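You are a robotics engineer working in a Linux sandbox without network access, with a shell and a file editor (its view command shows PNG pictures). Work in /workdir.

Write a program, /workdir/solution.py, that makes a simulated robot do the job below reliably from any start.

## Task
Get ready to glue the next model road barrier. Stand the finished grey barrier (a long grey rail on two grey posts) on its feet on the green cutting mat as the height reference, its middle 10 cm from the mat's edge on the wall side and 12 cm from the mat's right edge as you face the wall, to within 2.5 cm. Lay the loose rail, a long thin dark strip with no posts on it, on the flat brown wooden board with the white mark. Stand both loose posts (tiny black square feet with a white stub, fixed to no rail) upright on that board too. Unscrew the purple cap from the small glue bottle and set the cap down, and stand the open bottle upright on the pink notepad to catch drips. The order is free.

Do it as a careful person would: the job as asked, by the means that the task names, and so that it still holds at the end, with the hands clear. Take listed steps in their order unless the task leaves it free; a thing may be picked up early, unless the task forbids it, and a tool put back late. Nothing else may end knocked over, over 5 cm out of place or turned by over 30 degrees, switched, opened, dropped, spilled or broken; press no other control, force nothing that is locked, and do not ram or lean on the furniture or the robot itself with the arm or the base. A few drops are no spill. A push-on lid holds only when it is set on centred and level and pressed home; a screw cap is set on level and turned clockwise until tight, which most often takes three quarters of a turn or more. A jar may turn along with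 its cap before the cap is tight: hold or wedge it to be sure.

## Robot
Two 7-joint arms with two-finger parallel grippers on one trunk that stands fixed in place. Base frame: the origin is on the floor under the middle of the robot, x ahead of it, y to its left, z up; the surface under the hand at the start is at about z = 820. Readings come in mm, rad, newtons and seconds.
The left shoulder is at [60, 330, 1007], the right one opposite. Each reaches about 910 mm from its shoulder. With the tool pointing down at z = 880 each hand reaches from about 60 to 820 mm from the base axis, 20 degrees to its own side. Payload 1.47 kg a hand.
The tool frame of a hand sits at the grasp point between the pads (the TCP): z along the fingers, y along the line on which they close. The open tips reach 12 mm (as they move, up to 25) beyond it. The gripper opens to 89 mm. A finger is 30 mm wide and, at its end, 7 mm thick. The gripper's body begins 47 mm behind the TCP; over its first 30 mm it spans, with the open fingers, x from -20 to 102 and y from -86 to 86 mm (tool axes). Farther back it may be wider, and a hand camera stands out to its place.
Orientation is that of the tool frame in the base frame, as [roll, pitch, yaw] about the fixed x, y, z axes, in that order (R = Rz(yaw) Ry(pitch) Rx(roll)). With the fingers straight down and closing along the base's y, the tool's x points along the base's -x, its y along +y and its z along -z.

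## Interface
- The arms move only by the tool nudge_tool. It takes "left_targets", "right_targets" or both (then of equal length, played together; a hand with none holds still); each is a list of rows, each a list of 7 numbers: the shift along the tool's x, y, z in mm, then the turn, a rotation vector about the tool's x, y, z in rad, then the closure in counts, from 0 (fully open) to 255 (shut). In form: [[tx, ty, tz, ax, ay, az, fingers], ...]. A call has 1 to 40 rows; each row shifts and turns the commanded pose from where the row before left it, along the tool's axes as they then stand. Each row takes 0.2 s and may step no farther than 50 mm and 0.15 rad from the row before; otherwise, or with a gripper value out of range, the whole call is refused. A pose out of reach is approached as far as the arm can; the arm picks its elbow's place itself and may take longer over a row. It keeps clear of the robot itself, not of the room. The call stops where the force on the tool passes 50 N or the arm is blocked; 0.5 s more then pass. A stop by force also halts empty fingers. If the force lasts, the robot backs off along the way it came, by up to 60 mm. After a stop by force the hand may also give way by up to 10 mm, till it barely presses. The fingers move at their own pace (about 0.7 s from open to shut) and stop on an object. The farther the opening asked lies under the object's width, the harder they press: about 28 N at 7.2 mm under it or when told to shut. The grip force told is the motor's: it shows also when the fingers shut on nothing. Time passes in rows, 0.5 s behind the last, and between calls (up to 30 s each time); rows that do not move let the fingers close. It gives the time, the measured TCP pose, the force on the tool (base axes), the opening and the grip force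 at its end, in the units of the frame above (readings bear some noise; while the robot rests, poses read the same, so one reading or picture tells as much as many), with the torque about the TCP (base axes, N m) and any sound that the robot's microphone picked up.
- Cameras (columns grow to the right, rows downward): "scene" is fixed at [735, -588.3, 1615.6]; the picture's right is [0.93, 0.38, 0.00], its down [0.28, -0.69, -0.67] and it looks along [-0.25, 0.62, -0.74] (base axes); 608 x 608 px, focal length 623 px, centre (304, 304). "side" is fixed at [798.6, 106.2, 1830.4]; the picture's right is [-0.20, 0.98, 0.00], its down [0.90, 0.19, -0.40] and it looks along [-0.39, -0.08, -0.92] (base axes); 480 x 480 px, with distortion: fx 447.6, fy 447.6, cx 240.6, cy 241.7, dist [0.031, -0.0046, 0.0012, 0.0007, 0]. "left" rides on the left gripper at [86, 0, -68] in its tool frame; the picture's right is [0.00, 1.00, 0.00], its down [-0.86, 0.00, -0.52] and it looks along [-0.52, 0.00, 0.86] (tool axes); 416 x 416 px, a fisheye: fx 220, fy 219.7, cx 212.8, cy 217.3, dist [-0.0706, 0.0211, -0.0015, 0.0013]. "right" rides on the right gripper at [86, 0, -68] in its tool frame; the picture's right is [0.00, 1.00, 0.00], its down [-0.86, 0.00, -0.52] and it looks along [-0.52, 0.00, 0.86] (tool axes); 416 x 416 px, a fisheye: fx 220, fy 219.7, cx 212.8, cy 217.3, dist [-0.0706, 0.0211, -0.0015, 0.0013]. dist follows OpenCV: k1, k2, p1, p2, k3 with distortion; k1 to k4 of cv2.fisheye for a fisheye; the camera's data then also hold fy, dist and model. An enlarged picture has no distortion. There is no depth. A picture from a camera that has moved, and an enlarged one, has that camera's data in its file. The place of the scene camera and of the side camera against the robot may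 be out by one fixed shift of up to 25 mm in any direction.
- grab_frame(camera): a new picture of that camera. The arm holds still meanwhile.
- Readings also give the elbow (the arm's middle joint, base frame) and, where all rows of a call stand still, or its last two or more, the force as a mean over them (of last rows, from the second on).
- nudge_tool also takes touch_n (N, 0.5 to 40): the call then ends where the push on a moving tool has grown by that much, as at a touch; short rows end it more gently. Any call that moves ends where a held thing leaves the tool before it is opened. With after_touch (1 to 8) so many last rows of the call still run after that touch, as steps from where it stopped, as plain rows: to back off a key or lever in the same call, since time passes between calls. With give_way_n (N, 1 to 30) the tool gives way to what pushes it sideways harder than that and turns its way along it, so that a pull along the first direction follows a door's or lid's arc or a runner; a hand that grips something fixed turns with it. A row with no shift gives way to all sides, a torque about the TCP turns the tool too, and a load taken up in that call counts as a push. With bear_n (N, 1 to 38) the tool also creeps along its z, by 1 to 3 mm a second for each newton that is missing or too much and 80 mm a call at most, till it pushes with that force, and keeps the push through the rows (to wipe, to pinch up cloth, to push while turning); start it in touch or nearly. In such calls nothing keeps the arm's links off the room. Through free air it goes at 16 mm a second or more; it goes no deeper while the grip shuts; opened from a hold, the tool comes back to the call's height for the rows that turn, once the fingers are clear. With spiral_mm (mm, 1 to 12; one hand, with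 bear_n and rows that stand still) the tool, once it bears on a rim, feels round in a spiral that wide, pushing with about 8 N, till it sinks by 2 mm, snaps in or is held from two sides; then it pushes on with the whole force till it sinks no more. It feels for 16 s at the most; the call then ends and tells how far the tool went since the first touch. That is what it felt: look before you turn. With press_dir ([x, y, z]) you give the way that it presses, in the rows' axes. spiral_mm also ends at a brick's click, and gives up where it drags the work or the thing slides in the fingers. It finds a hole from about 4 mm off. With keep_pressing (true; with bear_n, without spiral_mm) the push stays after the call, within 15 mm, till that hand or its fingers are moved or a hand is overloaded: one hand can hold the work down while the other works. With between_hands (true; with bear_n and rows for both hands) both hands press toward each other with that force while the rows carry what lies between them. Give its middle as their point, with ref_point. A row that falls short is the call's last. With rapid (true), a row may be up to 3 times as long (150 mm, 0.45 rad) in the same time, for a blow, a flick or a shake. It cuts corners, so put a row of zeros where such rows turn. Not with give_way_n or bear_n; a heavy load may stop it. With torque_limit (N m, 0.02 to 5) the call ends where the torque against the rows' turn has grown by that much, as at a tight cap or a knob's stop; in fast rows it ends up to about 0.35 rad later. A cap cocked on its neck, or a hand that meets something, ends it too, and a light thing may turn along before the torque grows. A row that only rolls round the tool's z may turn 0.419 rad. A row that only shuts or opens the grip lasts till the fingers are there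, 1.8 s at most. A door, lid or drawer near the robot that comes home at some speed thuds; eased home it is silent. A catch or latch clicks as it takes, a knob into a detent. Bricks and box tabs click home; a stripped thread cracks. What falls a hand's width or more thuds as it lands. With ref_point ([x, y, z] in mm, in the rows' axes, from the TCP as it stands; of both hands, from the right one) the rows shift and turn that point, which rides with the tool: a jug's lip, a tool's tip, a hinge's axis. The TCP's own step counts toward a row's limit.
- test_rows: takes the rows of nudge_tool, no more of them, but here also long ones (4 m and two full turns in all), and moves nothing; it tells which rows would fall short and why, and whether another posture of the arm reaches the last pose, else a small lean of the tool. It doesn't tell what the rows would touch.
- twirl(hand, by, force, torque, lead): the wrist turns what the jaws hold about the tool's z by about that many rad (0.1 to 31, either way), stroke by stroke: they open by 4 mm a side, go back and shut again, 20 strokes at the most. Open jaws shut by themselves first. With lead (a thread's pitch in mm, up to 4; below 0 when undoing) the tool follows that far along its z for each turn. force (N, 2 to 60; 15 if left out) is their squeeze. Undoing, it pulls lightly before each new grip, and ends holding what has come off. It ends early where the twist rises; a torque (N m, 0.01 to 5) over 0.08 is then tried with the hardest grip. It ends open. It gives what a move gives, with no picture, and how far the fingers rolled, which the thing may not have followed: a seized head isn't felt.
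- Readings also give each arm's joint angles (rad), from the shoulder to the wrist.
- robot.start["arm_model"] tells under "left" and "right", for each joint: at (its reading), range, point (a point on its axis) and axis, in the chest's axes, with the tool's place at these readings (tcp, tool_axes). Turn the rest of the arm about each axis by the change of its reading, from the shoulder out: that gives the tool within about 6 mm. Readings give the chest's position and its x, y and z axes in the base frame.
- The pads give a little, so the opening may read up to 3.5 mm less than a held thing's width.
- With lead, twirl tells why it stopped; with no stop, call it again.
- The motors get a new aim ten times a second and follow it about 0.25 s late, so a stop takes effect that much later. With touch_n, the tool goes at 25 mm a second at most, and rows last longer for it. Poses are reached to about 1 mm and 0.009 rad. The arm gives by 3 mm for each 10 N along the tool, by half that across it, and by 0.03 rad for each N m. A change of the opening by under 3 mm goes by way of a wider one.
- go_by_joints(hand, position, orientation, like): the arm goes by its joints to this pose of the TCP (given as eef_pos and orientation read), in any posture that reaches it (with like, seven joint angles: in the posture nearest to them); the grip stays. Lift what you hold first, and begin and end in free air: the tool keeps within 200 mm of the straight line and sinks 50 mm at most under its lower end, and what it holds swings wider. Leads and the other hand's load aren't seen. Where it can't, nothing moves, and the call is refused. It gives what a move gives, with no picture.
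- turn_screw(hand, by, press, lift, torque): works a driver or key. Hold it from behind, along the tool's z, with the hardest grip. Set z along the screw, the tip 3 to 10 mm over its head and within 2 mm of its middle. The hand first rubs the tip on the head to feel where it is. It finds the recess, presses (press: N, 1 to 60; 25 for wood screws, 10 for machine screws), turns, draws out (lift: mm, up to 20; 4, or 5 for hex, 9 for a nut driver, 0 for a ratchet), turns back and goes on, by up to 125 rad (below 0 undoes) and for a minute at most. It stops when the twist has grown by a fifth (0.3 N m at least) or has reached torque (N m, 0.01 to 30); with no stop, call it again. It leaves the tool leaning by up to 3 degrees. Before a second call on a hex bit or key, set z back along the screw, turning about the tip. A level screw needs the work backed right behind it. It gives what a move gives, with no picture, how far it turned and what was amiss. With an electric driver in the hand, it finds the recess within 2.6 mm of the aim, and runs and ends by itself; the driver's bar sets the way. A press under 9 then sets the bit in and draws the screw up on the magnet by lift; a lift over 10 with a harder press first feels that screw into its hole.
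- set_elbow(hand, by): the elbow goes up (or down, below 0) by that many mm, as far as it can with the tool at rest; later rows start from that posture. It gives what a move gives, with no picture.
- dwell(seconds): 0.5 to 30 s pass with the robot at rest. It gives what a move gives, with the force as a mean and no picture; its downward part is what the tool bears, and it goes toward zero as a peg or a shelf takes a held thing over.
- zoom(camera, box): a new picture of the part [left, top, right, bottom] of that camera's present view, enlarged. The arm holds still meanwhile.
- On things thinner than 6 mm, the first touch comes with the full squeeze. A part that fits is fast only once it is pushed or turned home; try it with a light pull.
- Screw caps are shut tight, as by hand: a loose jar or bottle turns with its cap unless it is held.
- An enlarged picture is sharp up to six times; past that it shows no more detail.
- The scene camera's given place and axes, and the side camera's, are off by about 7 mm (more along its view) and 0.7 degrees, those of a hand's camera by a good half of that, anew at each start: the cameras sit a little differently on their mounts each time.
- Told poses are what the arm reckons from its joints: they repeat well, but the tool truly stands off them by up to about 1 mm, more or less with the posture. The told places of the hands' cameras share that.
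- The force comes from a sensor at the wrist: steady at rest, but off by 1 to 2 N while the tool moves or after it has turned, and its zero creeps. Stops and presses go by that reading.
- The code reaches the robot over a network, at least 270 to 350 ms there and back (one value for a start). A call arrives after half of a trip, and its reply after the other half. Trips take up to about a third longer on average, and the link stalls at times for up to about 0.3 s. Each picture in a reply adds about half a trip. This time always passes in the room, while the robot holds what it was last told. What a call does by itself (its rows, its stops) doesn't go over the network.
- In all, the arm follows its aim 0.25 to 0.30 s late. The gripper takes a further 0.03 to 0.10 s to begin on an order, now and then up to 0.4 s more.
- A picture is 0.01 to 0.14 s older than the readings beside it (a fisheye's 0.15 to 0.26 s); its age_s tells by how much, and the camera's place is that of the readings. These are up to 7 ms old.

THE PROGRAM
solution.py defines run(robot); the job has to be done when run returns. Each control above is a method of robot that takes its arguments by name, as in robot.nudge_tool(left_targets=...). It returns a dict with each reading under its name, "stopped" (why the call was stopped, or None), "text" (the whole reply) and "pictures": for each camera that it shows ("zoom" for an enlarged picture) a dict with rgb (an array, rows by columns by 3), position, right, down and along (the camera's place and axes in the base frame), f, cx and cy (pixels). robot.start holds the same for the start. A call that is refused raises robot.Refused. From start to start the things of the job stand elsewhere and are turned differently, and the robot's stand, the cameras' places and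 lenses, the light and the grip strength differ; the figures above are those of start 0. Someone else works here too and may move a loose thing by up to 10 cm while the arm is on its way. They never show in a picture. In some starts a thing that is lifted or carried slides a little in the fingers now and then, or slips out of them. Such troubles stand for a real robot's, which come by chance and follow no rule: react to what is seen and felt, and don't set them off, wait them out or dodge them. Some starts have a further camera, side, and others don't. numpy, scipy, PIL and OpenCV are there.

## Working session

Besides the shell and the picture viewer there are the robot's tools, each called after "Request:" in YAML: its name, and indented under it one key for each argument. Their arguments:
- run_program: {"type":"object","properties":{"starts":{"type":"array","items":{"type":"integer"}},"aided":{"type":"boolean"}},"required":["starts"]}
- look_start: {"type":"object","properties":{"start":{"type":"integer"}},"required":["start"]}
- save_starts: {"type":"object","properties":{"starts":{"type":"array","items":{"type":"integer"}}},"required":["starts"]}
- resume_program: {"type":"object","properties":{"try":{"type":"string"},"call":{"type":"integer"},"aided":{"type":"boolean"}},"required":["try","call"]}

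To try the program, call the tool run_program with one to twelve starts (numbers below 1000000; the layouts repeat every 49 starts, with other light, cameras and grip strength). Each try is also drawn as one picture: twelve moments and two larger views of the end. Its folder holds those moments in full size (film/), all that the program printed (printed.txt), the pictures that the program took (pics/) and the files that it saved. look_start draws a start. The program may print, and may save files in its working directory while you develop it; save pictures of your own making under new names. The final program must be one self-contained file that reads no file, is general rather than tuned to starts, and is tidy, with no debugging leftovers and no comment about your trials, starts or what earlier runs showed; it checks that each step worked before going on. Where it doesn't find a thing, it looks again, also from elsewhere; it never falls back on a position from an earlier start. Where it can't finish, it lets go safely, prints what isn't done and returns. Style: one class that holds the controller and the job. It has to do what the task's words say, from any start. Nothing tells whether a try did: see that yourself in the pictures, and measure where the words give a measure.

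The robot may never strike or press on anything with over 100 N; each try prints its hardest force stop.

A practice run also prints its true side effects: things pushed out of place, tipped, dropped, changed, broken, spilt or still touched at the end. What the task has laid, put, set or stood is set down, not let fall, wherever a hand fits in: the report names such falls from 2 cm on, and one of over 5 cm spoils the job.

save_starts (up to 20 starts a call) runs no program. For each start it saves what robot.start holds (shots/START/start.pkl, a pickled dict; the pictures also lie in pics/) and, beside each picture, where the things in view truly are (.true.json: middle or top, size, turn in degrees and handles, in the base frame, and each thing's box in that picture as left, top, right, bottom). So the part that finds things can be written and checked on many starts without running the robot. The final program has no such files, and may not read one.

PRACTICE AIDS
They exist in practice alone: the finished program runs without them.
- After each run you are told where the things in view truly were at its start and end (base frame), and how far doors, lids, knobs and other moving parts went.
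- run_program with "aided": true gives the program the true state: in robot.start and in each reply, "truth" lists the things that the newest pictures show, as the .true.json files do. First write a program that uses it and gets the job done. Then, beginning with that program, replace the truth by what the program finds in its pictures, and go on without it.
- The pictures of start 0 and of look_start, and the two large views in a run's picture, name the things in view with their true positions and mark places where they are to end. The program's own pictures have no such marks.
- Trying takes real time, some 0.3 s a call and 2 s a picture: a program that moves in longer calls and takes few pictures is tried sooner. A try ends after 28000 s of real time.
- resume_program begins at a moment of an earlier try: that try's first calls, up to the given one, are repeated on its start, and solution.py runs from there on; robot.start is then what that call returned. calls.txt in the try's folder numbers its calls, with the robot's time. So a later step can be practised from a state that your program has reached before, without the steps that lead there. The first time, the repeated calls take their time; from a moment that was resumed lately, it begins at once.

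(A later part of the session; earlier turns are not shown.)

```bash
cd /workdir && ls && wc -l main.py && sed -n 1,380p main.py
```

```text
base.py
c1.py
dev.py
e1.py
e2.py
e3.py
e4.py
e5.py
ed.py
g.py
kin.py
main.py
mont.py
my
o1.py
o2.py
off.py
p1.py
p2.py
p3.py
p4.py
p5.py
p6.py
p7.py
p8.py
pics
q.py
runs
shots
solution.py
st1.py
start0
t1.py
t2.py
t3.py
t4.py
t5.py
tab.py
v.py
1044 main.py
"""Lay out the parts for gluing a model road barrier and open the glue bottle.

Lengths are in mm and angles in degrees, in the base frame. A hand's pose is
[x, y, z, facing, tilt]: the pinch point between the finger ends, the heading of the hand's camera
side, and how far the fingers lean from straight down toward that heading. A thing's place is
[x, y, z, yaw], with z at its foot.
"""
from contextlib import suppress
from functools import lru_cache
from itertools import product
from types import SimpleNamespace

import cv2
import numpy as np
from scipy import ndimage, optimize
from scipy.spatial.transform import Rotation

TABLE = 820.0
TRAVEL = 1000.0
SHOULDER = {"left": np.array([60.0, 330.0, 1007.0]), "right": np.array([60.0, -330.0, 1007.0])}
OTHER = {"left": "right", "right": "left"}
PINCH = 14.0                              # from the TCP to the pinch point
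TIP = 11.0                                # from the pinch point to the nearly shut finger ends
LENS = np.array([86.0, 0.0, -82.0])       # a hand's camera, from the pinch point in tool axes
WIDE = 89.0
CARRY_GAP = 11.0                          # between a carried thing and what it passes over
CAP_SEAT, CAP_PINCH = 56.0, 76.0          # the cap's rim, and where it is gripped, over the bottle's foot
WORKPLACE = (430.0, -80.0)                # both hands work well together here
PARK = {"left": [400, 400, 1030, 0, 10], "right": [400, -400, 1030, 0, 10]}
SURVEYS = ({"left": [[480, 150, 1020, -90, 10], [620, 120, 1020, -20, 15], [420, 240, 1020, 10, 10]],
            "right": [[460, -190, 1020, 90, 10], [680, -130, 1020, 10, 15], [420, -360, 1020, -10, 10]]},
           {"left": [[330, 60, 1000, -45, 10], [520, 400, 1020, 20, 10]],
            "right": [[330, -170, 1000, 45, 10], [520, -300, 1000, 0, 10], [380, -500, 1020, -30, 10]]})

VIEW_F, VIEW_C = 260.0, 370               # focal length and centre of a straight-down view
CELL = 4.0                                # of the height map
GRID = np.stack(np.meshgrid(np.arange(100, 1100, CELL), np.arange(-800, 700, CELL), indexing="ij"), -1)


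def heading(angle):
    return np.array([np.cos(np.radians(angle)), np.sin(np.radians(angle))])


def box(xs, ys, zs):
    return np.array(list(product(xs, ys, zs)), float)


def slab(length, width, low, high, x=0.0, y=0.0):
    return box((x - length / 2, x + length / 2), (y - width / 2, y + width / 2), (low, high))


def drum(radius, low, high, top_radius=None):
    turn = np.linspace(0, 2 * np.pi, 16, endpoint=False)
    return np.vstack([np.c_[r * np.cos(turn), r * np.sin(turn), np.full(16, z)]
                      for r, z in ((radius, low), (top_radius or radius, high))])


def model(colour, symmetry, least_score, *parts):
    """Convex parts whose outline shows in one colour channel and repeats every `symmetry` degrees."""
    points = np.vstack(parts)
    return SimpleNamespace(colour=colour, symmetry=symmetry, least_score=least_score, parts=parts,
                           radius=np.hypot(points[:, 0], points[:, 1]).max(), height=points[:, 2].max())


def grasps(opening, widths, clearances, turn, tilts, alongs=(0,), across=0):
    """Poses of a hand in a thing's frame, with the finger ends a clearance above its foot, and their costs."""
    options = [(np.array([along, across, clearance + heading(tilt) @ [TIP, 15], facing, tilt]),
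                60 * clearances.index(clearance) + (tilt + abs(along)) / 2)
               for clearance, tilt, along, facing in product(clearances, tilts, alongs, range(0, 360, turn))]
    return SimpleNamespace(opening=opening, widths=widths, options=options)


BOTTLE_BODY = (drum(13.5, 3, 49), drum(13.5, 49, 56, 8))
PROP = slab(66, 120, -1, 0)               # room left for whatever holds a thing up off the bench
MODELS = {
    "mat": model("green", 180, 0.6, slab(450, 300, 0, 3)),
    "board": model("brown", 180, 0.45, slab(250, 100, 0, 9)),
    "pad": model("pink", 90, 0.75, slab(76, 76, 0, 10)),
    "barrier": model("grey", 360, 0.7, slab(210, 3, 8, 19, y=-7),
                     *[slab(20, 20, 0, 3, x) for x in (-70, 70)], *[slab(5.5, 11, 3, 19, x) for x in (-70, 70)]),
    "rail": model("grey", 180, 0.7, slab(210, 10, 0, 3)),
    "post": model("neutral", 90, 0.7, slab(20, 20, 0, 3), slab(7, 7, 3, 18)),
    "bottle": model("glue", 0, 0.7, *BOTTLE_BODY, drum(10, 56, 88)),
    "open bottle": model("glue", 0, 0.6, *BOTTLE_BODY, drum(7, 56, 65), drum(4, 65, 85, 1.5)),
    "cap": model("purple", 0, 0.7, drum(10, 0, 32)),
}
GRASPS = {
    "barrier": grasps(20, (0.5, 7), (3.5, 10.5), 180, (0, 15, 25, 35, 45), alongs=(0, -40, 40), across=-7),
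    "rail": grasps(22, (6, 12), (-3, 0), 180, (15,), alongs=(0, -60, 60)),
    "post": grasps(26, (2, 13), (5.5, 10.5), 90, (0, 15)),
    "bottle": grasps(45, (22, 30), (28,), 30, (0, 20)),
    "open bottle": grasps(45, (22, 30), (28,), 30, (0, 20)),
    "cap": grasps(34, (16, 23), (8,), 30, (0, 20)),
}
SURFACES = ("mat", "board", "pad")
DESTINATIONS = {"barrier": "mat", "cap": None, "bottle": "pad", "rail": "board",
                "first post": "board", "second post": "board"}


def bearing(vector):
    return np.degrees(np.arctan2(vector[1], vector[0]))


def wrapped(angle, period=360):
    return (angle + period / 2) % period - period / 2


def apart(a, b):
    return float(np.hypot(a[0] - b[0], a[1] - b[1]))


def placed(points, at):
    """Points of a thing or hand, turned and shifted to the place `at` (or to each of many)."""
    points, at = np.asarray(points, float), np.asarray(at, float)[..., None, :]
    cos, sin = np.cos(np.radians(at[..., 3])), np.sin(np.radians(at[..., 3]))
    x, y, z = points.T
    return np.stack([at[..., 0] + cos * x - sin * y, at[..., 1] + sin * x + cos * y, at[..., 2] + z], -1)


def raised(pose, by):
    return np.asarray(pose, float) + [0, 0, by, 0, 0]


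def tool_axes(facing, tilt):
    return Rotation.from_euler("yz", [-tilt, facing], degrees=True).as_matrix() * [1, -1, -1]


def hand_boxes(opening):
    """Fingers, links, body, camera and wrist as boxes about the pinch point, in tool axes."""
    y = opening / 2
    tip = np.sqrt(55 ** 2 - (y - 8.9) ** 2) - 55 + TIP
    finger = [box((-15, 15), (y, y + 7), (tip - 16, tip)), box((-15, 15), (y, y + 14), (tip - 36, tip - 16)),
              box((-16, 16), (min(y, 20), y + 24), (tip - 68, tip - 36)),
              box((-8, 8), (y, y + 46), (tip - 100, tip - 68))]
    return finger + [part * [1, -1, 1] for part in finger] + [
        box((-23, 23), (-50, 50), (-90, -61)), box((-34, 34), (-50, 50), (-155, -90)),
        box((-55, -33), (-21, 21), (-139, -97)), box((76, 109), (-12, 12), (-110, -76)),
        box((-42, 42), (-42, 42), (-310, -155))]


def filled(part, spacing=6.0):
    """Points all through a part's bounding box."""
    return box(*[np.linspace(a, b, int((b - a) / spacing) + 2) for a, b in zip(part.min(0), part.max(0))])


@lru_cache
def hand_points(tilt, opening):
    """The underside of a hand that faces along x, as points about its pinch point."""
    points = np.vstack([filled(part, 4) for part in hand_boxes(opening)]) @ tool_axes(0, tilt).T
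    points = points[np.argsort(points[:, 2])]
    return points[np.unique(np.rint(points[:, :2] / CELL), axis=0, return_index=True)[1]]


def laden_points(kind, grasp):
    """The same for a hand together with the thing that it holds."""
    load = np.vstack([filled(part) for part in MODELS[kind].parts]) - grasp[:3]
    hand = np.maximum(hand_points(round(grasp[4]), GRASPS[kind].opening), [-np.inf, -np.inf, -grasp[2]])
    return np.vstack([hand, placed(load, [0, 0, 0, -grasp[3]])])


def hand_pose(hand, grasp, at):
    """The pose of a hand that has this grasp on a thing at this place."""
    point = placed([grasp[:3]], at)[0]
    outward = bearing(point - SHOULDER[hand])
    return np.r_[point, outward + wrapped(at[3] + grasp[3] - outward), grasp[4]]


def load_place(grasp, pose):
    """The place of a thing that a hand in this pose has this grasp on."""
    yaw = pose[3] - grasp[3]
    return np.r_[placed([-grasp[:3]], [*pose[:3], yaw])[0], yaw]


def lift_needed(points, pose, heights):
    """How far a hand's points must rise from this pose (or each of many) to clear the heights."""
    points = placed(points, pose)
    return (heights[cells(points)] - points[..., 2]).max(-1)


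def cells(points):
    index = np.rint((np.asarray(points)[..., :2] - GRID[0, 0]) / CELL).astype(int)
    return index[..., 0].clip(0, GRID.shape[0] - 1), index[..., 1].clip(0, GRID.shape[1] - 1)


def grown(image, radius):
    size = 2 * int(round(radius)) + 1
    return cv2.dilate(image, cv2.getStructuringElement(cv2.MORPH_ELLIPSE, (size, size)))


def distinct(sightings):
    """The sightings, best first, without those that repeat a better one."""
    ranked = sorted(sightings, key=lambda thing: -thing.score)
    return [thing for i, thing in enumerate(ranked) if all(apart(thing.at, other.at) > 18 for other in ranked[:i])]


def ramp(value, zero, one):
    return np.clip((value - zero) / (one - zero), 0, 1)


class GluingSetup:
    """The controller and the job. A step that goes wrong raises RuntimeError and is tried anew."""

    def __init__(self, robot):
        self.robot = robot
        self.state = robot.start
        self.troubles = (RuntimeError, robot.Refused)
        self.pose = {"left": np.array([0, 0, 0, -180.0, 0]), "right": np.array([0, 0, 0, 180.0, 0])}
        self.axes = {}
        self.opening = {hand: WIDE for hand in SHOULDER}
        self.held = {}
        self.lens_error = {hand: np.zeros(6) for hand in SHOULDER}
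        self.kinds = {name: name.split()[-1] for name in (*SURFACES, *DESTINATIONS) if name != "cap"}
        self.things = {}
        self.sighted = set()              # seen since a hand last went for anything
        self.clutter = np.full(GRID.shape[:2], TABLE, np.float32)
        self.on_table = np.zeros(GRID.shape[:2], bool)
        for hand in SHOULDER:
            self.read_pose(hand)

    # ------------------------------------------------------------------ motion

    def measured(self, hand):
        axes = Rotation.from_euler("xyz", self.state[hand + "_orientation"]).as_matrix()
        return self.state[hand + "_eef_pos"] + PINCH * axes[:, 2], axes

    def read_pose(self, hand):
        """Take the measured pose for the commanded one."""
        point, axes = self.measured(hand)
        before = self.pose[hand][3]
        facing = before + wrapped(bearing(axes[:, 1]) + 90 - before)
        self.pose[hand] = np.r_[point, facing, np.degrees(np.arctan2(axes[2, 0], -axes[2, 2]))]
        self.axes[hand] = axes

    def closure(self, hand):
        return float(np.clip(255 - 2.87 * self.opening[hand], 0, 255))

    def width(self, hand):
        return self.state[hand + "_grip_width"]

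    def move(self, hand, *waypoints, step=40.0, turn=7.5, touch=None):
        """Go through the poses, `step` mm and `turn` degrees a row at most. True if a touch ended it."""
        pose, axes, rows = self.pose[hand], self.axes[hand], []
        for goal in np.array(waypoints, float):
            count = max(1, np.linalg.norm((goal - pose)[:3]) / step, np.linalg.norm((goal - pose)[3:]) / turn)
            for after in np.linspace(pose, goal, int(np.ceil(count)) + 1)[1:]:
                turned = tool_axes(*after[3:])
                shift = (after - pose)[:3] - PINCH * (turned - axes)[:, 2]
                rows.append(np.r_[axes.T @ shift, Rotation.from_matrix(axes.T @ turned).as_rotvec(),
                                  self.closure(hand)].tolist())
                pose, axes = after, turned
        options = {"touch_n": touch} if touch else {}
        self.pose[hand] = (self.pose[hand] + pose) / 2
        for first in range(0, len(rows), 40):
            self.state = self.robot.nudge_tool(**{hand + "_targets": rows[first:first + 40]}, **options)
            if self.state["stopped"]:
                self.read_pose(hand)
                if touch and "as was asked" in self.state["stopped"]:
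                    return True
                raise RuntimeError(self.state["stopped"])
        self.pose[hand], self.axes[hand] = pose, axes
        if np.linalg.norm(self.measured(hand)[0] - pose[:3]) > 8:
            self.read_pose(hand)
            raise RuntimeError(f"the {hand} hand fell short of its aim")
        return False

    def grip(self, hand, opening):
        self.opening[hand] = opening
        self.state = self.robot.nudge_tool(**{hand + "_targets": [[0] * 6 + [self.closure(hand)]] * 2})
        return self.width(hand)

    def rise(self, hand):
        if self.pose[hand][2] < TRAVEL - 1:
            self.move(hand, *[self.within_reach(hand, raised(self.pose[hand], part * (TRAVEL - self.pose[hand][2])))
                              for part in (0.4, 1)])

    def fly(self, hand, pose):
        """Take the empty hand, open, to a pose over the top of everything; park the other one first."""
        self.park(OTHER[hand])
        start, end = self.pose[hand].copy(), np.array(pose, float)
        heights = self.height_map(margin=30)
        safe = max(at[2] + lift_needed(hand_points(round(at[4], -1), WIDE), at, heights)
                   for at in np.linspace(start, end, 15))
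        start[2], end[2] = np.maximum([start[2], end[2]], min(safe + 25, TRAVEL + 20))
        self.opening[hand] = WIDE
        self.move(hand, self.within_reach(hand, start), self.within_reach(hand, end), pose)
        self.raise_elbow(hand)

    def raise_elbow(self, hand):
        """Keep the elbow up, where the arm reaches farthest and stays well clear of the bench."""
        elbow = self.state[hand + "_elbow"] - SHOULDER[hand]
        wrist = self.wrist(hand, self.pose[hand])
        if abs(elbow[:2] @ heading(bearing(wrist) + 90)) > 120:
            self.state = self.robot.set_elbow(hand=hand, by=250)

    def park(self, hand):
        if apart(self.pose[hand], PARK[hand]) > 5:
            self.rise(hand)
            self.move(hand, PARK[hand])

    @staticmethod
    def wrist(hand, pose):
        """Where the wrist is, from the shoulder."""
        return pose[:3] - 261 * tool_axes(*pose[3:])[:, 2] - SHOULDER[hand]

    def within_reach(self, hand, pose):
        """The pose, drawn in toward the shoulder as far as need be."""
        pose = np.array(pose, float)
        while apart(pose, SHOULDER[hand]) > 500 and not self.reaches(hand, pose):
            pose[:2] -= 5 * heading(bearing(pose[:3] - SHOULDER[hand]))
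        return pose

    def reaches(self, hand, pose):
        along, wrist = tool_axes(*pose[3:])[:, 2], self.wrist(hand, pose)
        stretch = np.hypot(np.linalg.norm(np.cross(wrist, along)) - 76, wrist @ along)
        return 200 < stretch < 632 and abs(pose[3] - bearing(wrist)) < 140

    def feel_down(self, hand, lowest):
        """Lower the hand till it or its load rests on something, felt twice over. False if nothing was met."""
        met = np.inf
        while self.move(hand, raised(self.pose[hand], lowest - self.pose[hand][2]), step=1.0, touch=2.5):
            if self.pose[hand][2] > met - 0.6:
                return True
            met = self.pose[hand][2]
        return met < np.inf

    # ------------------------------------------------------------------ pictures

    def snapshot(self, hand, picture=None):
        if picture is None:
            picture = self.robot.grab_frame(camera=hand)["pictures"][hand]
        point, axes = self.measured(hand)
        own = [point + filled(part, 10) @ axes.T for part in hand_boxes(self.width(hand))[:10]]
        if hand in self.held:
            load = self.things[self.held[hand].name]
            own += [placed(filled(part, 10), load.at) for part in MODELS[load.kind].parts]
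        return SimpleNamespace(hand=hand, picture=picture, own=own)

    @staticmethod
    def camera(shot, error):
        """Place and axes (as columns) of a picture's camera, given its error on the mount."""
        axes = np.array([shot.picture[key] for key in ("right", "down", "along")]).T
        return shot.picture["position"] + axes @ error[:3], axes @ Rotation.from_rotvec(error[3:]).as_matrix()

    @staticmethod
    def lens_pixels(picture, rays):
        """Where rays, given in the camera's axes, fall in its fisheye picture."""
        off_axis = np.maximum(np.hypot(rays[..., 0], rays[..., 1]), 1e-9)
        angle = np.arctan2(off_axis, rays[..., 2])
        scale = angle * np.polyval([*picture["dist"][::-1], 1], np.minimum(angle, 1.4) ** 2) / off_axis
        return (rays[..., :2] * scale[..., None] * [picture["f"], picture["fy"]]
                + [picture["cx"] - 0.5, picture["cy"] - 0.5]).astype(np.float32)

    def view(self, shot):
        """A hand's picture as if taken straight down, split into colour channels that run from 0 to 1."""
        picture = shot.picture
        eye, axes = self.camera(shot, self.lens_error[shot.hand])
        usable = np.ones(picture["rgb"].shape[:2], np.uint8)
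        for part in shot.own:
            outline = self.lens_pixels(picture, (part - eye) @ axes).astype(np.int32)
            cv2.fillConvexPoly(usable, cv2.convexHull(outline), 0)
        usable = 1 - grown(1 - usable, 8)
        rows, columns = np.mgrid[-VIEW_C:VIEW_C, -VIEW_C:VIEW_C]
        rays = np.stack([columns, rows, np.full(rows.shape, -VIEW_F)], -1) @ axes
        source = self.lens_pixels(picture, rays)
        seen = cv2.remap(usable, source, None, cv2.INTER_NEAREST) & (rays[..., 2] > 0.47 * np.linalg.norm(rays, axis=2))
        seen = grown(1 - seen, 3) == 0
        rgb = cv2.remap(np.ascontiguousarray(picture["rgb"]), source, None, cv2.INTER_CUBIC).astype(np.float32)

        # The bench's wood sets the white balance and the brightness.
        r, g, b = np.moveaxis(rgb, 2, 0)
        wood = seen & (g < 0.9 * r) & (g > 0.68 * r) & (b < 0.78 * g) & (b > 0.55 * g) & (r > 70)
        if wood.sum() > 500:
            rgb *= [1, 0.8, 0.55] / np.percentile(rgb[wood], 80, axis=0)
        else:
            rgb /= 190
        r, g, b = np.moveaxis(rgb, 2, 0)
        value = rgb.max(2)
        chroma = value - rgb.min(2)
        level = value + 0.05
        purple = grown(np.min([ramp((np.minimum(r, b) - g) / level, 0.02, 0.16), ramp(g, 0.8, 0.65),
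```

```bash
cd /workdir && sed -n 380,740p main.py
```

```text
        purple = grown(np.min([ramp((np.minimum(r, b) - g) / level, 0.02, 0.16), ramp(g, 0.8, 0.65),
                               ramp(b / (r + 0.02), 0.3, 0.45)], 0), 1)
        white = np.min([ramp(chroma / level, 0.36, 0.22), ramp(value, 0.45, 0.65),
                        ramp((r - g) / level, 0.24, 0.16)], 0)
        neutral = ramp(chroma, 0.42, 0.08)
        wooden = (seen & (g < 0.92 * r) & (b < 0.85 * g) & (r > 0.25)).astype(np.float32)
        around = cv2.blur(r * wooden, (41, 41)) / (cv2.blur(wooden, (41, 41)) + 1e-3)
        channels = {
            "green": ramp((g - r) / level, -0.15, 0.3),
            "brown": np.where(wooden > 0, ramp(r / (around + 1e-3), 1.15, 0.85), 0.4),
            "pink": np.minimum(ramp((b - g) / level, -0.2, 0.05), ramp((r - np.maximum(g, b)) / level, 0.05, 0.12)),
            "neutral": neutral,
            "grey": np.minimum(neutral, ramp(value, 1.0, 0.6)),
            "purple": purple,
            "glue": np.minimum(purple + white, 1),
            "white": white,
        }
        return SimpleNamespace(shot=shot, eye=eye, seen=seen, rgb=rgb, channels=channels)

    @staticmethod
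    def pixels(view, points):
        offset = points - view.eye
        return VIEW_C + VIEW_F * offset[..., :2] / np.maximum(-offset[..., 2:], 20)

    def sample(self, view, image, points):
        """The image's values at those of the points that the view shows, and which those are."""
        column, row = np.rint(self.pixels(view, points)).astype(int).clip(0, 2 * VIEW_C - 1).T
        shown = view.seen[row, column] & (np.minimum(row, column) > 0) & (np.maximum(row, column) < 2 * VIEW_C - 1)
        return image[row[shown], column[shown]], shown

    # ------------------------------------------------------------------ finding things

    def silhouette(self, view, kind, at, scale=1.0):
        """A thing's outline in a view, the band in which it is compared, and their top left pixel."""
        outlines = [scale * self.pixels(view, placed(part, at)) for part in MODELS[kind].parts]
        rim = int(np.clip((18 if kind == "mat" else 6) * scale * VIEW_F / max(view.eye[2] - at[2], 20), 3, 18))
        corner = np.floor(np.vstack(outlines).min(0)).astype(int) - rim - 1
        size = np.ceil(np.vstack(outlines).max(0)).astype(int) + rim + 2 - corner
        image = np.zeros(size[::-1], np.uint8)
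        for outline in outlines:
            cv2.fillConvexPoly(image, cv2.convexHull(((outline - corner) * 16).astype(np.int32)), 255, cv2.LINE_AA, 4)
        band = cv2.morphologyEx(image, cv2.MORPH_GRADIENT, np.ones((2 * rim + 1,) * 2, np.uint8)) > 127
        return image, band, corner

    def agreement(self, view, kind, at):
        """Correlation of a thing's outline with a view, and the share of the outline in sight."""
        image, band, corner = self.silhouette(view, kind, at)
        low, high = corner.clip(0, 2 * VIEW_C), (corner + image.shape[::-1]).clip(0, 2 * VIEW_C)
        if (high <= low).any():
            return 0.0, 0.0
        window = np.s_[low[1]:high[1], low[0]:high[0]]
        inner = np.s_[low[1] - corner[1]:high[1] - corner[1], low[0] - corner[0]:high[0] - corner[0]]
        shown = band[inner] & view.seen[window]
        if shown.sum() < 30:
            return 0.0, 0.0
        drawn, found = image[inner][shown] / 255, view.channels[MODELS[kind].colour][window][shown]
        covariance = np.mean((drawn - drawn.mean()) * found)
        return covariance / np.sqrt((drawn.var() + 1e-3) * (found.var() + 4e-3)), shown.sum() / band.sum()

    def fit(self, views, kind, at, stride=3.0):
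        """Refine a thing's place till its outline agrees best with the views."""
        shape = MODELS[kind]
        at = np.array(at, float)
        moves = [[1, 0, 0, 0], [0, 1, 0, 0]]
        if shape.symmetry:
            moves.append([0, 0, 0, np.degrees(1 / shape.radius)])
        if kind == "rail" and len(views) > 1:
            moves.append([0, 0, 1, 0])
        moves = np.array(moves, float)

        def misfit(amounts):
            if np.abs(amounts).max() > 25:
                return 1.0
            scores, shares = np.array([self.agreement(view, kind, at + amounts @ moves) for view in views]).T
            return -(scores @ shares) / (shares.sum() + 1e-6)

        simplex = stride * np.vstack([np.zeros(len(moves)), np.eye(len(moves))])
        best = optimize.minimize(misfit, simplex[0], method="Nelder-Mead",
                                 options={"initial_simplex": simplex, "xatol": 0.15, "fatol": 2e-3, "maxfev": 160})
        at += best.x @ moves
        share = max(self.agreement(view, kind, at)[1] for view in views)
        return SimpleNamespace(kind=kind, at=at, score=-best.fun, share=share)

    def guesses(self, view, kind, near=None, count=5):
        """Rough places of a kind of thing, from sliding and turning its outline over a view."""
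        shape = MODELS[kind]
        foot = TABLE if near is None else near[2]
        depth = view.eye[2] - foot
        scale = min(1.0, depth / VIEW_F / max(shape.radius / 42, 1.5))
        colour = {"glue": "purple", "neutral": "grey"}.get(shape.colour, shape.colour)
        image = np.where(view.seen, view.channels[colour], 0.3).astype(np.float32)
        image = cv2.resize(image, None, fx=scale, fy=scale, interpolation=cv2.INTER_AREA)
        yaws = np.arange(0, max(shape.symmetry, 1), 3 if shape.radius > 80 else 15)
        responses = []
        for yaw in yaws:
            drawn, band, corner = self.silhouette(view, kind, [*view.eye[:2], foot, yaw], scale)
            kernel = (band * (drawn - drawn[band].mean())).astype(np.float32)
            anchor = tuple(int(round(scale * VIEW_C - c)) for c in corner)
            responses.append(cv2.filter2D(image, -1, 2 * kernel / np.abs(kernel).sum(), anchor=anchor))
        best, best_yaw = np.max(responses, 0), yaws[np.argmax(responses, 0)]
        peaks = np.argwhere((best == ndimage.maximum_filter(best, 11)) & (best > 0.15))
        levels = [part[:, 2].mean() for part in shape.parts[::2]] if colour == "purple" else [0.0]
        props = np.array([0.0, 15.0, 30.0] if kind == "rail" else [0.0])
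        places = []
        for row, column in sorted(peaks, key=lambda peak: -best[tuple(peak)]):
            slope = ((np.array([column, row]) + 0.5) / scale - 0.5 - VIEW_C) / VIEW_F
            spot = view.eye[:2] + slope * depth
            ground = TABLE if kind in SURFACES else self.ground(spot)
            for level, z in product(levels, ground + props):
                at = np.r_[view.eye[:2] + slope * (view.eye[2] - z - level), z, best_yaw[row, column]]
                in_reach = min(apart(at, shoulder) for shoulder in SHOULDER.values()) < 900
                if in_reach and (near is None or apart(at, near) < 140):
                    places.append(at)
        return places[:count * len(levels) * len(props)]

    def genuine(self, view, thing):
        """Tell a thing from others of like outline by its colours and by what adjoins it."""
        def values(image, xs, ys, z, turn=0):
            return self.sample(view, image, placed(box(xs, ys, [z]), thing.at + [0, 0, 0, turn]))[0]

        grey = view.channels["grey"]
        if thing.kind == "board":
            face = values(view.rgb, np.r_[-115:116:10], np.r_[-40:41:10], 9)
            mark = values(view.channels["white"], np.r_[-10:11:2], np.r_[-10:11:2], 9)
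            wooden = (face[:, 2] < 0.68 * face[:, 0]).sum() > 0.6 * len(face)
            return wooden and (len(mark) < 90 or mark.mean() > 0.25)
        if thing.kind == "barrier":
            patches = [values(view.rgb, x + np.r_[-8:9:2], np.r_[-2:9:2], 3) for x in (-70, 70)]
            patches.append(values(view.rgb, np.r_[-100:101:2], [-7], 14))
            tints = [np.median(patch, 0) for patch in patches if len(patch) > 25]
            return len(tints) > 1 and all(t.min() > 0.14 and np.ptp(t) < 0.33 * t.max() for t in tints)
        if thing.kind == "rail":
            sides = [values(grey, x + np.r_[-7:8:2], side * np.r_[8:13], 0) for x in (-70, 70) for side in (-1, 1)]
            return sum(len(side) > 0 and side.mean() > 0.65 for side in sides) < 2
        if thing.kind == "post":
            green = view.rgb[..., 1]
            for turn in (0, 90):
                line = [values(green, [x], np.r_[-14:15], 14, turn) for x in (-30, -25, -20, 20, 25, 30)]
                if all(across.min() < 0.62 * np.percentile(across, 75) for across in line if len(across)):
                    return False
            foot, stub = values(green, np.r_[-9:10], np.r_[-9:10], 3), values(green, np.r_[-4:5], np.r_[-4:5], 19)
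            return len(stub) > 0 and len(foot) > 0 and np.percentile(foot, 25) < 0.35 and stub.max() > 0.45
        return True

    def credible(self, view, thing, least_share):
        return thing.score > MODELS[thing.kind].least_score and thing.share > least_share and self.genuine(view, thing)

    def detect(self, view, kind, least_share, near=None):
        """The things of a kind that a view shows, best first."""
        starts = self.guesses(view, kind, near, 2 if kind in SURFACES else 8 if kind == "post" else 4)
        found = [self.fit([view], kind, at) for at in starts + ([] if near is None else [near])]
        return distinct(thing for thing in found if self.credible(view, thing, least_share))

    # ------------------------------------------------------------------ the bench as known

    @staticmethod
    def covers(surface, point, margin=0.0):
        """Whether the point lies over a flat thing, at least `margin` from its edges."""
        local = placed([[*(point[:2] - surface.at[:2]), 0]], [0, 0, 0, -surface.at[3]])[0]
        return (np.abs(local[:2]) < MODELS[surface.kind].parts[0].max(0)[:2] - margin).all()

    def ground(self, point):
        return TABLE + max((MODELS[name].height for name in SURFACES
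                            if name in self.things and self.covers(self.things[name], point)), default=0)

    def vacant(self, name, at):
        """Whether a thing can be at this place, with nothing else known to stand there."""
        others = [thing for other, thing in self.things.items() if other != name and other not in SURFACES]
        around = np.linalg.norm(GRID - at[:2], axis=2) < 6
        return name in SURFACES or (np.maximum(self.clutter, self.relief(others))[around] > at[2] + 6).mean() < 0.3

    def gather(self, views, kind):
        """The things of a kind that the views agree on, best first."""
        sightings = [thing for view in views for thing in self.detect(view, kind, 0.5 if kind == "mat" else 0.7)]
        tried, found = [], []
        for sighting in sorted(sightings, key=lambda thing: -thing.score * thing.share):
            if all(np.linalg.norm(sighting.at[:3] - at[:3]) > 8 for at in tried):
                tried.append(sighting.at)
                witnesses = sorted((view for view in views if self.agreement(view, kind, sighting.at)[1] > 0.45),
                                   key=lambda view: np.linalg.norm(view.eye - sighting.at[:3]))[:3]
                thing = self.fit(witnesses, kind, sighting.at)
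                fits = [self.fit([view], kind, thing.at, 1.5) for view in witnesses]
                votes = [seen.score - 0.3 * (not self.genuine(view, seen)) - 0.02 * max(apart(seen.at, thing.at) - 5, 0)
                         for view, seen in zip(witnesses, fits)]
                thing.score = (sum(votes) + 0.3) / (len(votes) + 0.5)
                if thing.score > MODELS[kind].least_score - 0.05:
                    found.append(thing)
        return distinct(found)

    def mat_edges(self, view, mat):
        """Points on the mat's edges in a view: the ray to each, the edge's turn and its distance from the middle."""
        length, depth, _ = MODELS["mat"].parts[0].max(0)
        greenness = view.rgb[..., 1] - view.rgb[..., 0]
        edges = []
        for turn, distance, span in ((0, length, depth), (90, depth, length), (180, length, depth), (270, depth, length)):
            for along in np.arange(25 - span, span - 20, 12):
                line = placed(box(distance + np.r_[-25:25:0.5], [along], [2]), mat.at + [0, 0, 0, turn])
                values, shown = self.sample(view, greenness, line)
                if shown.all() and values[:10].mean() > 0.1 and values[-10:].mean() < -0.05:
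                    point = line[ndimage.gaussian_filter1d(values, 4, order=1).argmin()]
                    edges.append([*(point - view.eye), turn, distance])
        return np.reshape(edges, (-1, 5))

    def calibrate(self, views, mat):
        """Solve for how each hand's camera sits on its mount, so that all views of the mat's edges agree."""
        edges = [self.mat_edges(view, mat) for view in views]
        doubt = np.tile([4.0, 4.0, 4.0, 0.007, 0.007, 0.007], 2)

        def errors(unknown):
            return dict(zip(SHOULDER, (unknown[:12] * doubt).reshape(2, 6)))

        def residuals(unknown):
            middle, yaw, fringe = mat.at[:2] + unknown[12:14], mat.at[3] + unknown[14], unknown[15]
            misses = [unknown[:12], 0.01 * unknown[12:]]
            for view, seen in zip(views, edges):
                eye, axes = self.camera(view.shot, errors(unknown)[view.shot.hand])
                rays = seen[:, :3] @ self.camera(view.shot, self.lens_error[view.shot.hand])[1] @ axes.T
                points = eye[:2] + rays[:, :2] * (TABLE + 2 - eye[2]) / rays[:, 2:] - middle
                miss = (points * heading(yaw + seen[:, 3]).T).sum(1) - seen[:, 4]
                misses.append(miss * 300 / np.linalg.norm(rays, axis=1) - fringe)
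            return np.concatenate(misses)

        self.lens_error = errors(optimize.least_squares(residuals, np.zeros(16), loss="soft_l1", f_scale=0.7).x)

    def chart(self, views):
        """Bound the height of all other things: a point is free if some view sees bare surface through it."""
        bare = []
        for view in views:
            r, g, b = np.moveaxis(cv2.GaussianBlur(view.rgb, (0, 0), 1.0), 2, 0)
            rough = cv2.blur(np.abs(view.rgb[..., 0] - cv2.blur(view.rgb[..., 0], (5, 5))), (5, 5)) > 0.035
            rough = grown(1 - grown(1 - rough.astype(np.uint8), 7), 9) > 0
            wood = (r > 0.55) & (np.abs(g - 0.79 * r) < 0.07 * r) & (np.abs(b - 0.53 * r) < 0.11 * r) & ~rough
            mat = (cv2.blur(view.channels["green"], (5, 5)) > 0.6) & (g > 0.4) & (g < 0.95) & (b < 1.12 * g)
            mat |= (grown(mat.astype(np.uint8), 4) & grown(wood.astype(np.uint8), 4)) > 0
            bare.append(grown(cv2.medianBlur(1 - (wood | mat).astype(np.uint8), 3), 2) == 0)
        heights = np.full(GRID.shape[:2], TABLE, np.float32)
        solid = np.ones(heights.shape, bool)
        levels = (0, 8, 14, 20, 27, 35, 45, 60, 80, 105, 135, 170)
        for level, above in zip(levels, levels[1:]):
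            points = np.c_[GRID[solid], np.full(solid.sum(), TABLE + level)]
            free = np.zeros(len(points), bool)
            for view, image in zip(views, bare):
                through, shown = self.sample(view, image, points)
                free[shown] |= through
            solid[solid] = ~free
            if level == 0:
                labels, _ = ndimage.label(ndimage.binary_opening(~solid, iterations=2))
                bench = np.argwhere(labels == 1 + np.bincount(labels.ravel(), minlength=2)[1:].argmax())
                self.on_table = cv2.fillConvexPoly(np.zeros(solid.shape, np.uint8),
                                                   cv2.convexHull(bench[:, ::-1].astype(np.int32)), 1) > 0
                solid &= ndimage.binary_erosion(self.on_table, iterations=2)
            heights[solid] = TABLE + above
        for thing in self.things.values():
            if thing.kind != "mat":
                heights[grown(self.relief([thing]), 3 + MODELS[thing.kind].height // 50) > TABLE] = TABLE
            if thing.at[2] > self.ground(thing.at) + 10:
                heights[cells(placed(filled(PROP, 2), thing.at))] = thing.at[2]
        self.clutter = heights

    @staticmethod
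    def relief(things):
        heights = np.full(GRID.shape[:2], TABLE, np.float32)
        for thing in things:
            for part in MODELS[thing.kind].parts:
                outline = (placed(part, thing.at)[:, 1::-1] - GRID[0, 0, ::-1]) / CELL
                mask = cv2.fillConvexPoly(np.zeros(heights.shape, np.uint8),
                                          cv2.convexHull((outline * 16).astype(np.int32)), 1, cv2.LINE_8, 4) > 0
                heights[mask] = np.maximum(heights[mask], thing.at[2] + part[:, 2].max())
        return heights

    def height_map(self, margin, without=()):
        """Heights of all that is on the bench, and of a hand that holds it there, widened by a margin."""
        things = [thing for name, thing in self.things.items() if name not in without]
        heights = np.maximum(self.clutter, self.relief(things))
        for hand, load in self.held.items():
            if load.name not in without:
                body = np.vstack([filled(part, 3) for part in hand_boxes(self.width(hand))])
                body = self.pose[hand][:3] + body @ self.axes[hand].T
                np.maximum.at(heights, cells(body), body[:, 2])
        return grown(heights, margin / CELL)

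    # ------------------------------------------------------------------ looking

    def look_round(self, stations):
        shots = []
        for hand, poses in stations.items():
            self.park(OTHER[hand])
            self.rise(hand)
            self.opening[hand] = WIDE
            for pose in poses:
                self.move(hand, pose)
                shots.append(self.snapshot(hand))
        return shots

    def identify(self, views, name):
        """Pick a thing out from the views of the bench. False if they don't show it."""
        found = [thing for thing in self.gather(views, self.kinds[name]) if self.vacant(name, thing.at)]
        if found:
            self.things[name] = found[0]
        return bool(found)

    def survey(self):
        """Look the whole bench over, find the things and chart what else stands about."""
        shots = [self.snapshot(hand, self.robot.start["pictures"][hand]) for hand in SHOULDER]
        for stations in SURVEYS:
            shots += self.look_round(stations)
            views = [self.view(shot) for shot in shots]
            for mat in distinct(mat for view in views for mat in self.detect(view, "mat", 0.6))[:1]:
                self.calibrate(views, mat)
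            views = [self.view(shot) for shot in shots]
            if all([name in self.things or self.identify(views, name) for name in self.kinds]):
                break
        self.chart(views)

    def follow(self, view, name, least_share):
        """A known thing as a view shows it, where it was or else nearby; None if it is not to be seen."""
        thing = self.things[name]
        least_score = MODELS[thing.kind].least_score
        there = self.fit([view], thing.kind, thing.at)
        unmoved = apart(there.at, thing.at) < 8 and there.share > least_share
        if unmoved and there.score > least_score + 0.15:
            return there
        nearby = self.detect(view, thing.kind, max(least_share, 0.4), thing.at)
        found = [seen for seen in nearby if self.vacant(name, seen.at) and seen.score > unmoved * (there.score + 0.05)]
        return found[0] if found else there if unmoved and there.score > 0.75 * least_score else None

    def glance(self, hand, wanted, least_share=0.6):
        """Take a picture and follow the wanted thing, and any other that was moved. True if it was seen."""
        view = self.view(self.snapshot(hand))
        loads = [load.name for load in self.held.values()]
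        self.sighted.discard(wanted)
        for name, thing in self.things.items():
            steep = apart(view.eye, thing.at) < 0.7 * (view.eye[2] - TABLE)
            if name == wanted or name not in loads and steep and self.agreement(view, thing.kind, thing.at)[1] > 0.95:
                now = self.follow(view, name, least_share if name == wanted else 0.9)
                if now:
                    self.sighted.add(name)
                    if apart(now.at, thing.at) > 10 or name == wanted and not loads:
                        thing.at = now.at
        return wanted in self.sighted

    def find(self, name):
        """Look at a thing from above; if it isn't there, from other sides, and then all over the bench."""
        if name in self.sighted:
            return
        for turn, height in ((0, 960), (70, 1020)) if name in self.things else ():
            at = self.things[name].at
            hand = min(SHOULDER, key=lambda hand: apart(at, SHOULDER[hand]) + 0.3 * apart(at, self.pose[hand]))
            facing = bearing(at[:3] - SHOULDER[hand]) + turn
            self.fly(hand, self.within_reach(hand, [*(at[:2] - 60 * heading(facing)), height, facing, 15]))
            if self.glance(hand, name):
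                return
        if not any(self.identify([self.view(shot) for shot in self.look_round(stations)], name) for stations in SURVEYS):
            raise RuntimeError(f"the {name} is nowhere to be seen")

    # ------------------------------------------------------------------ planning

    def free_spots(self, name, near):
        """Level places for a thing, on the bench or the mat and clear of all else, each with its cost."""
        heights = self.height_map(0, [name])
        level = self.on_table & (heights < TABLE + 4) & (grown(heights, 1) == heights)
```

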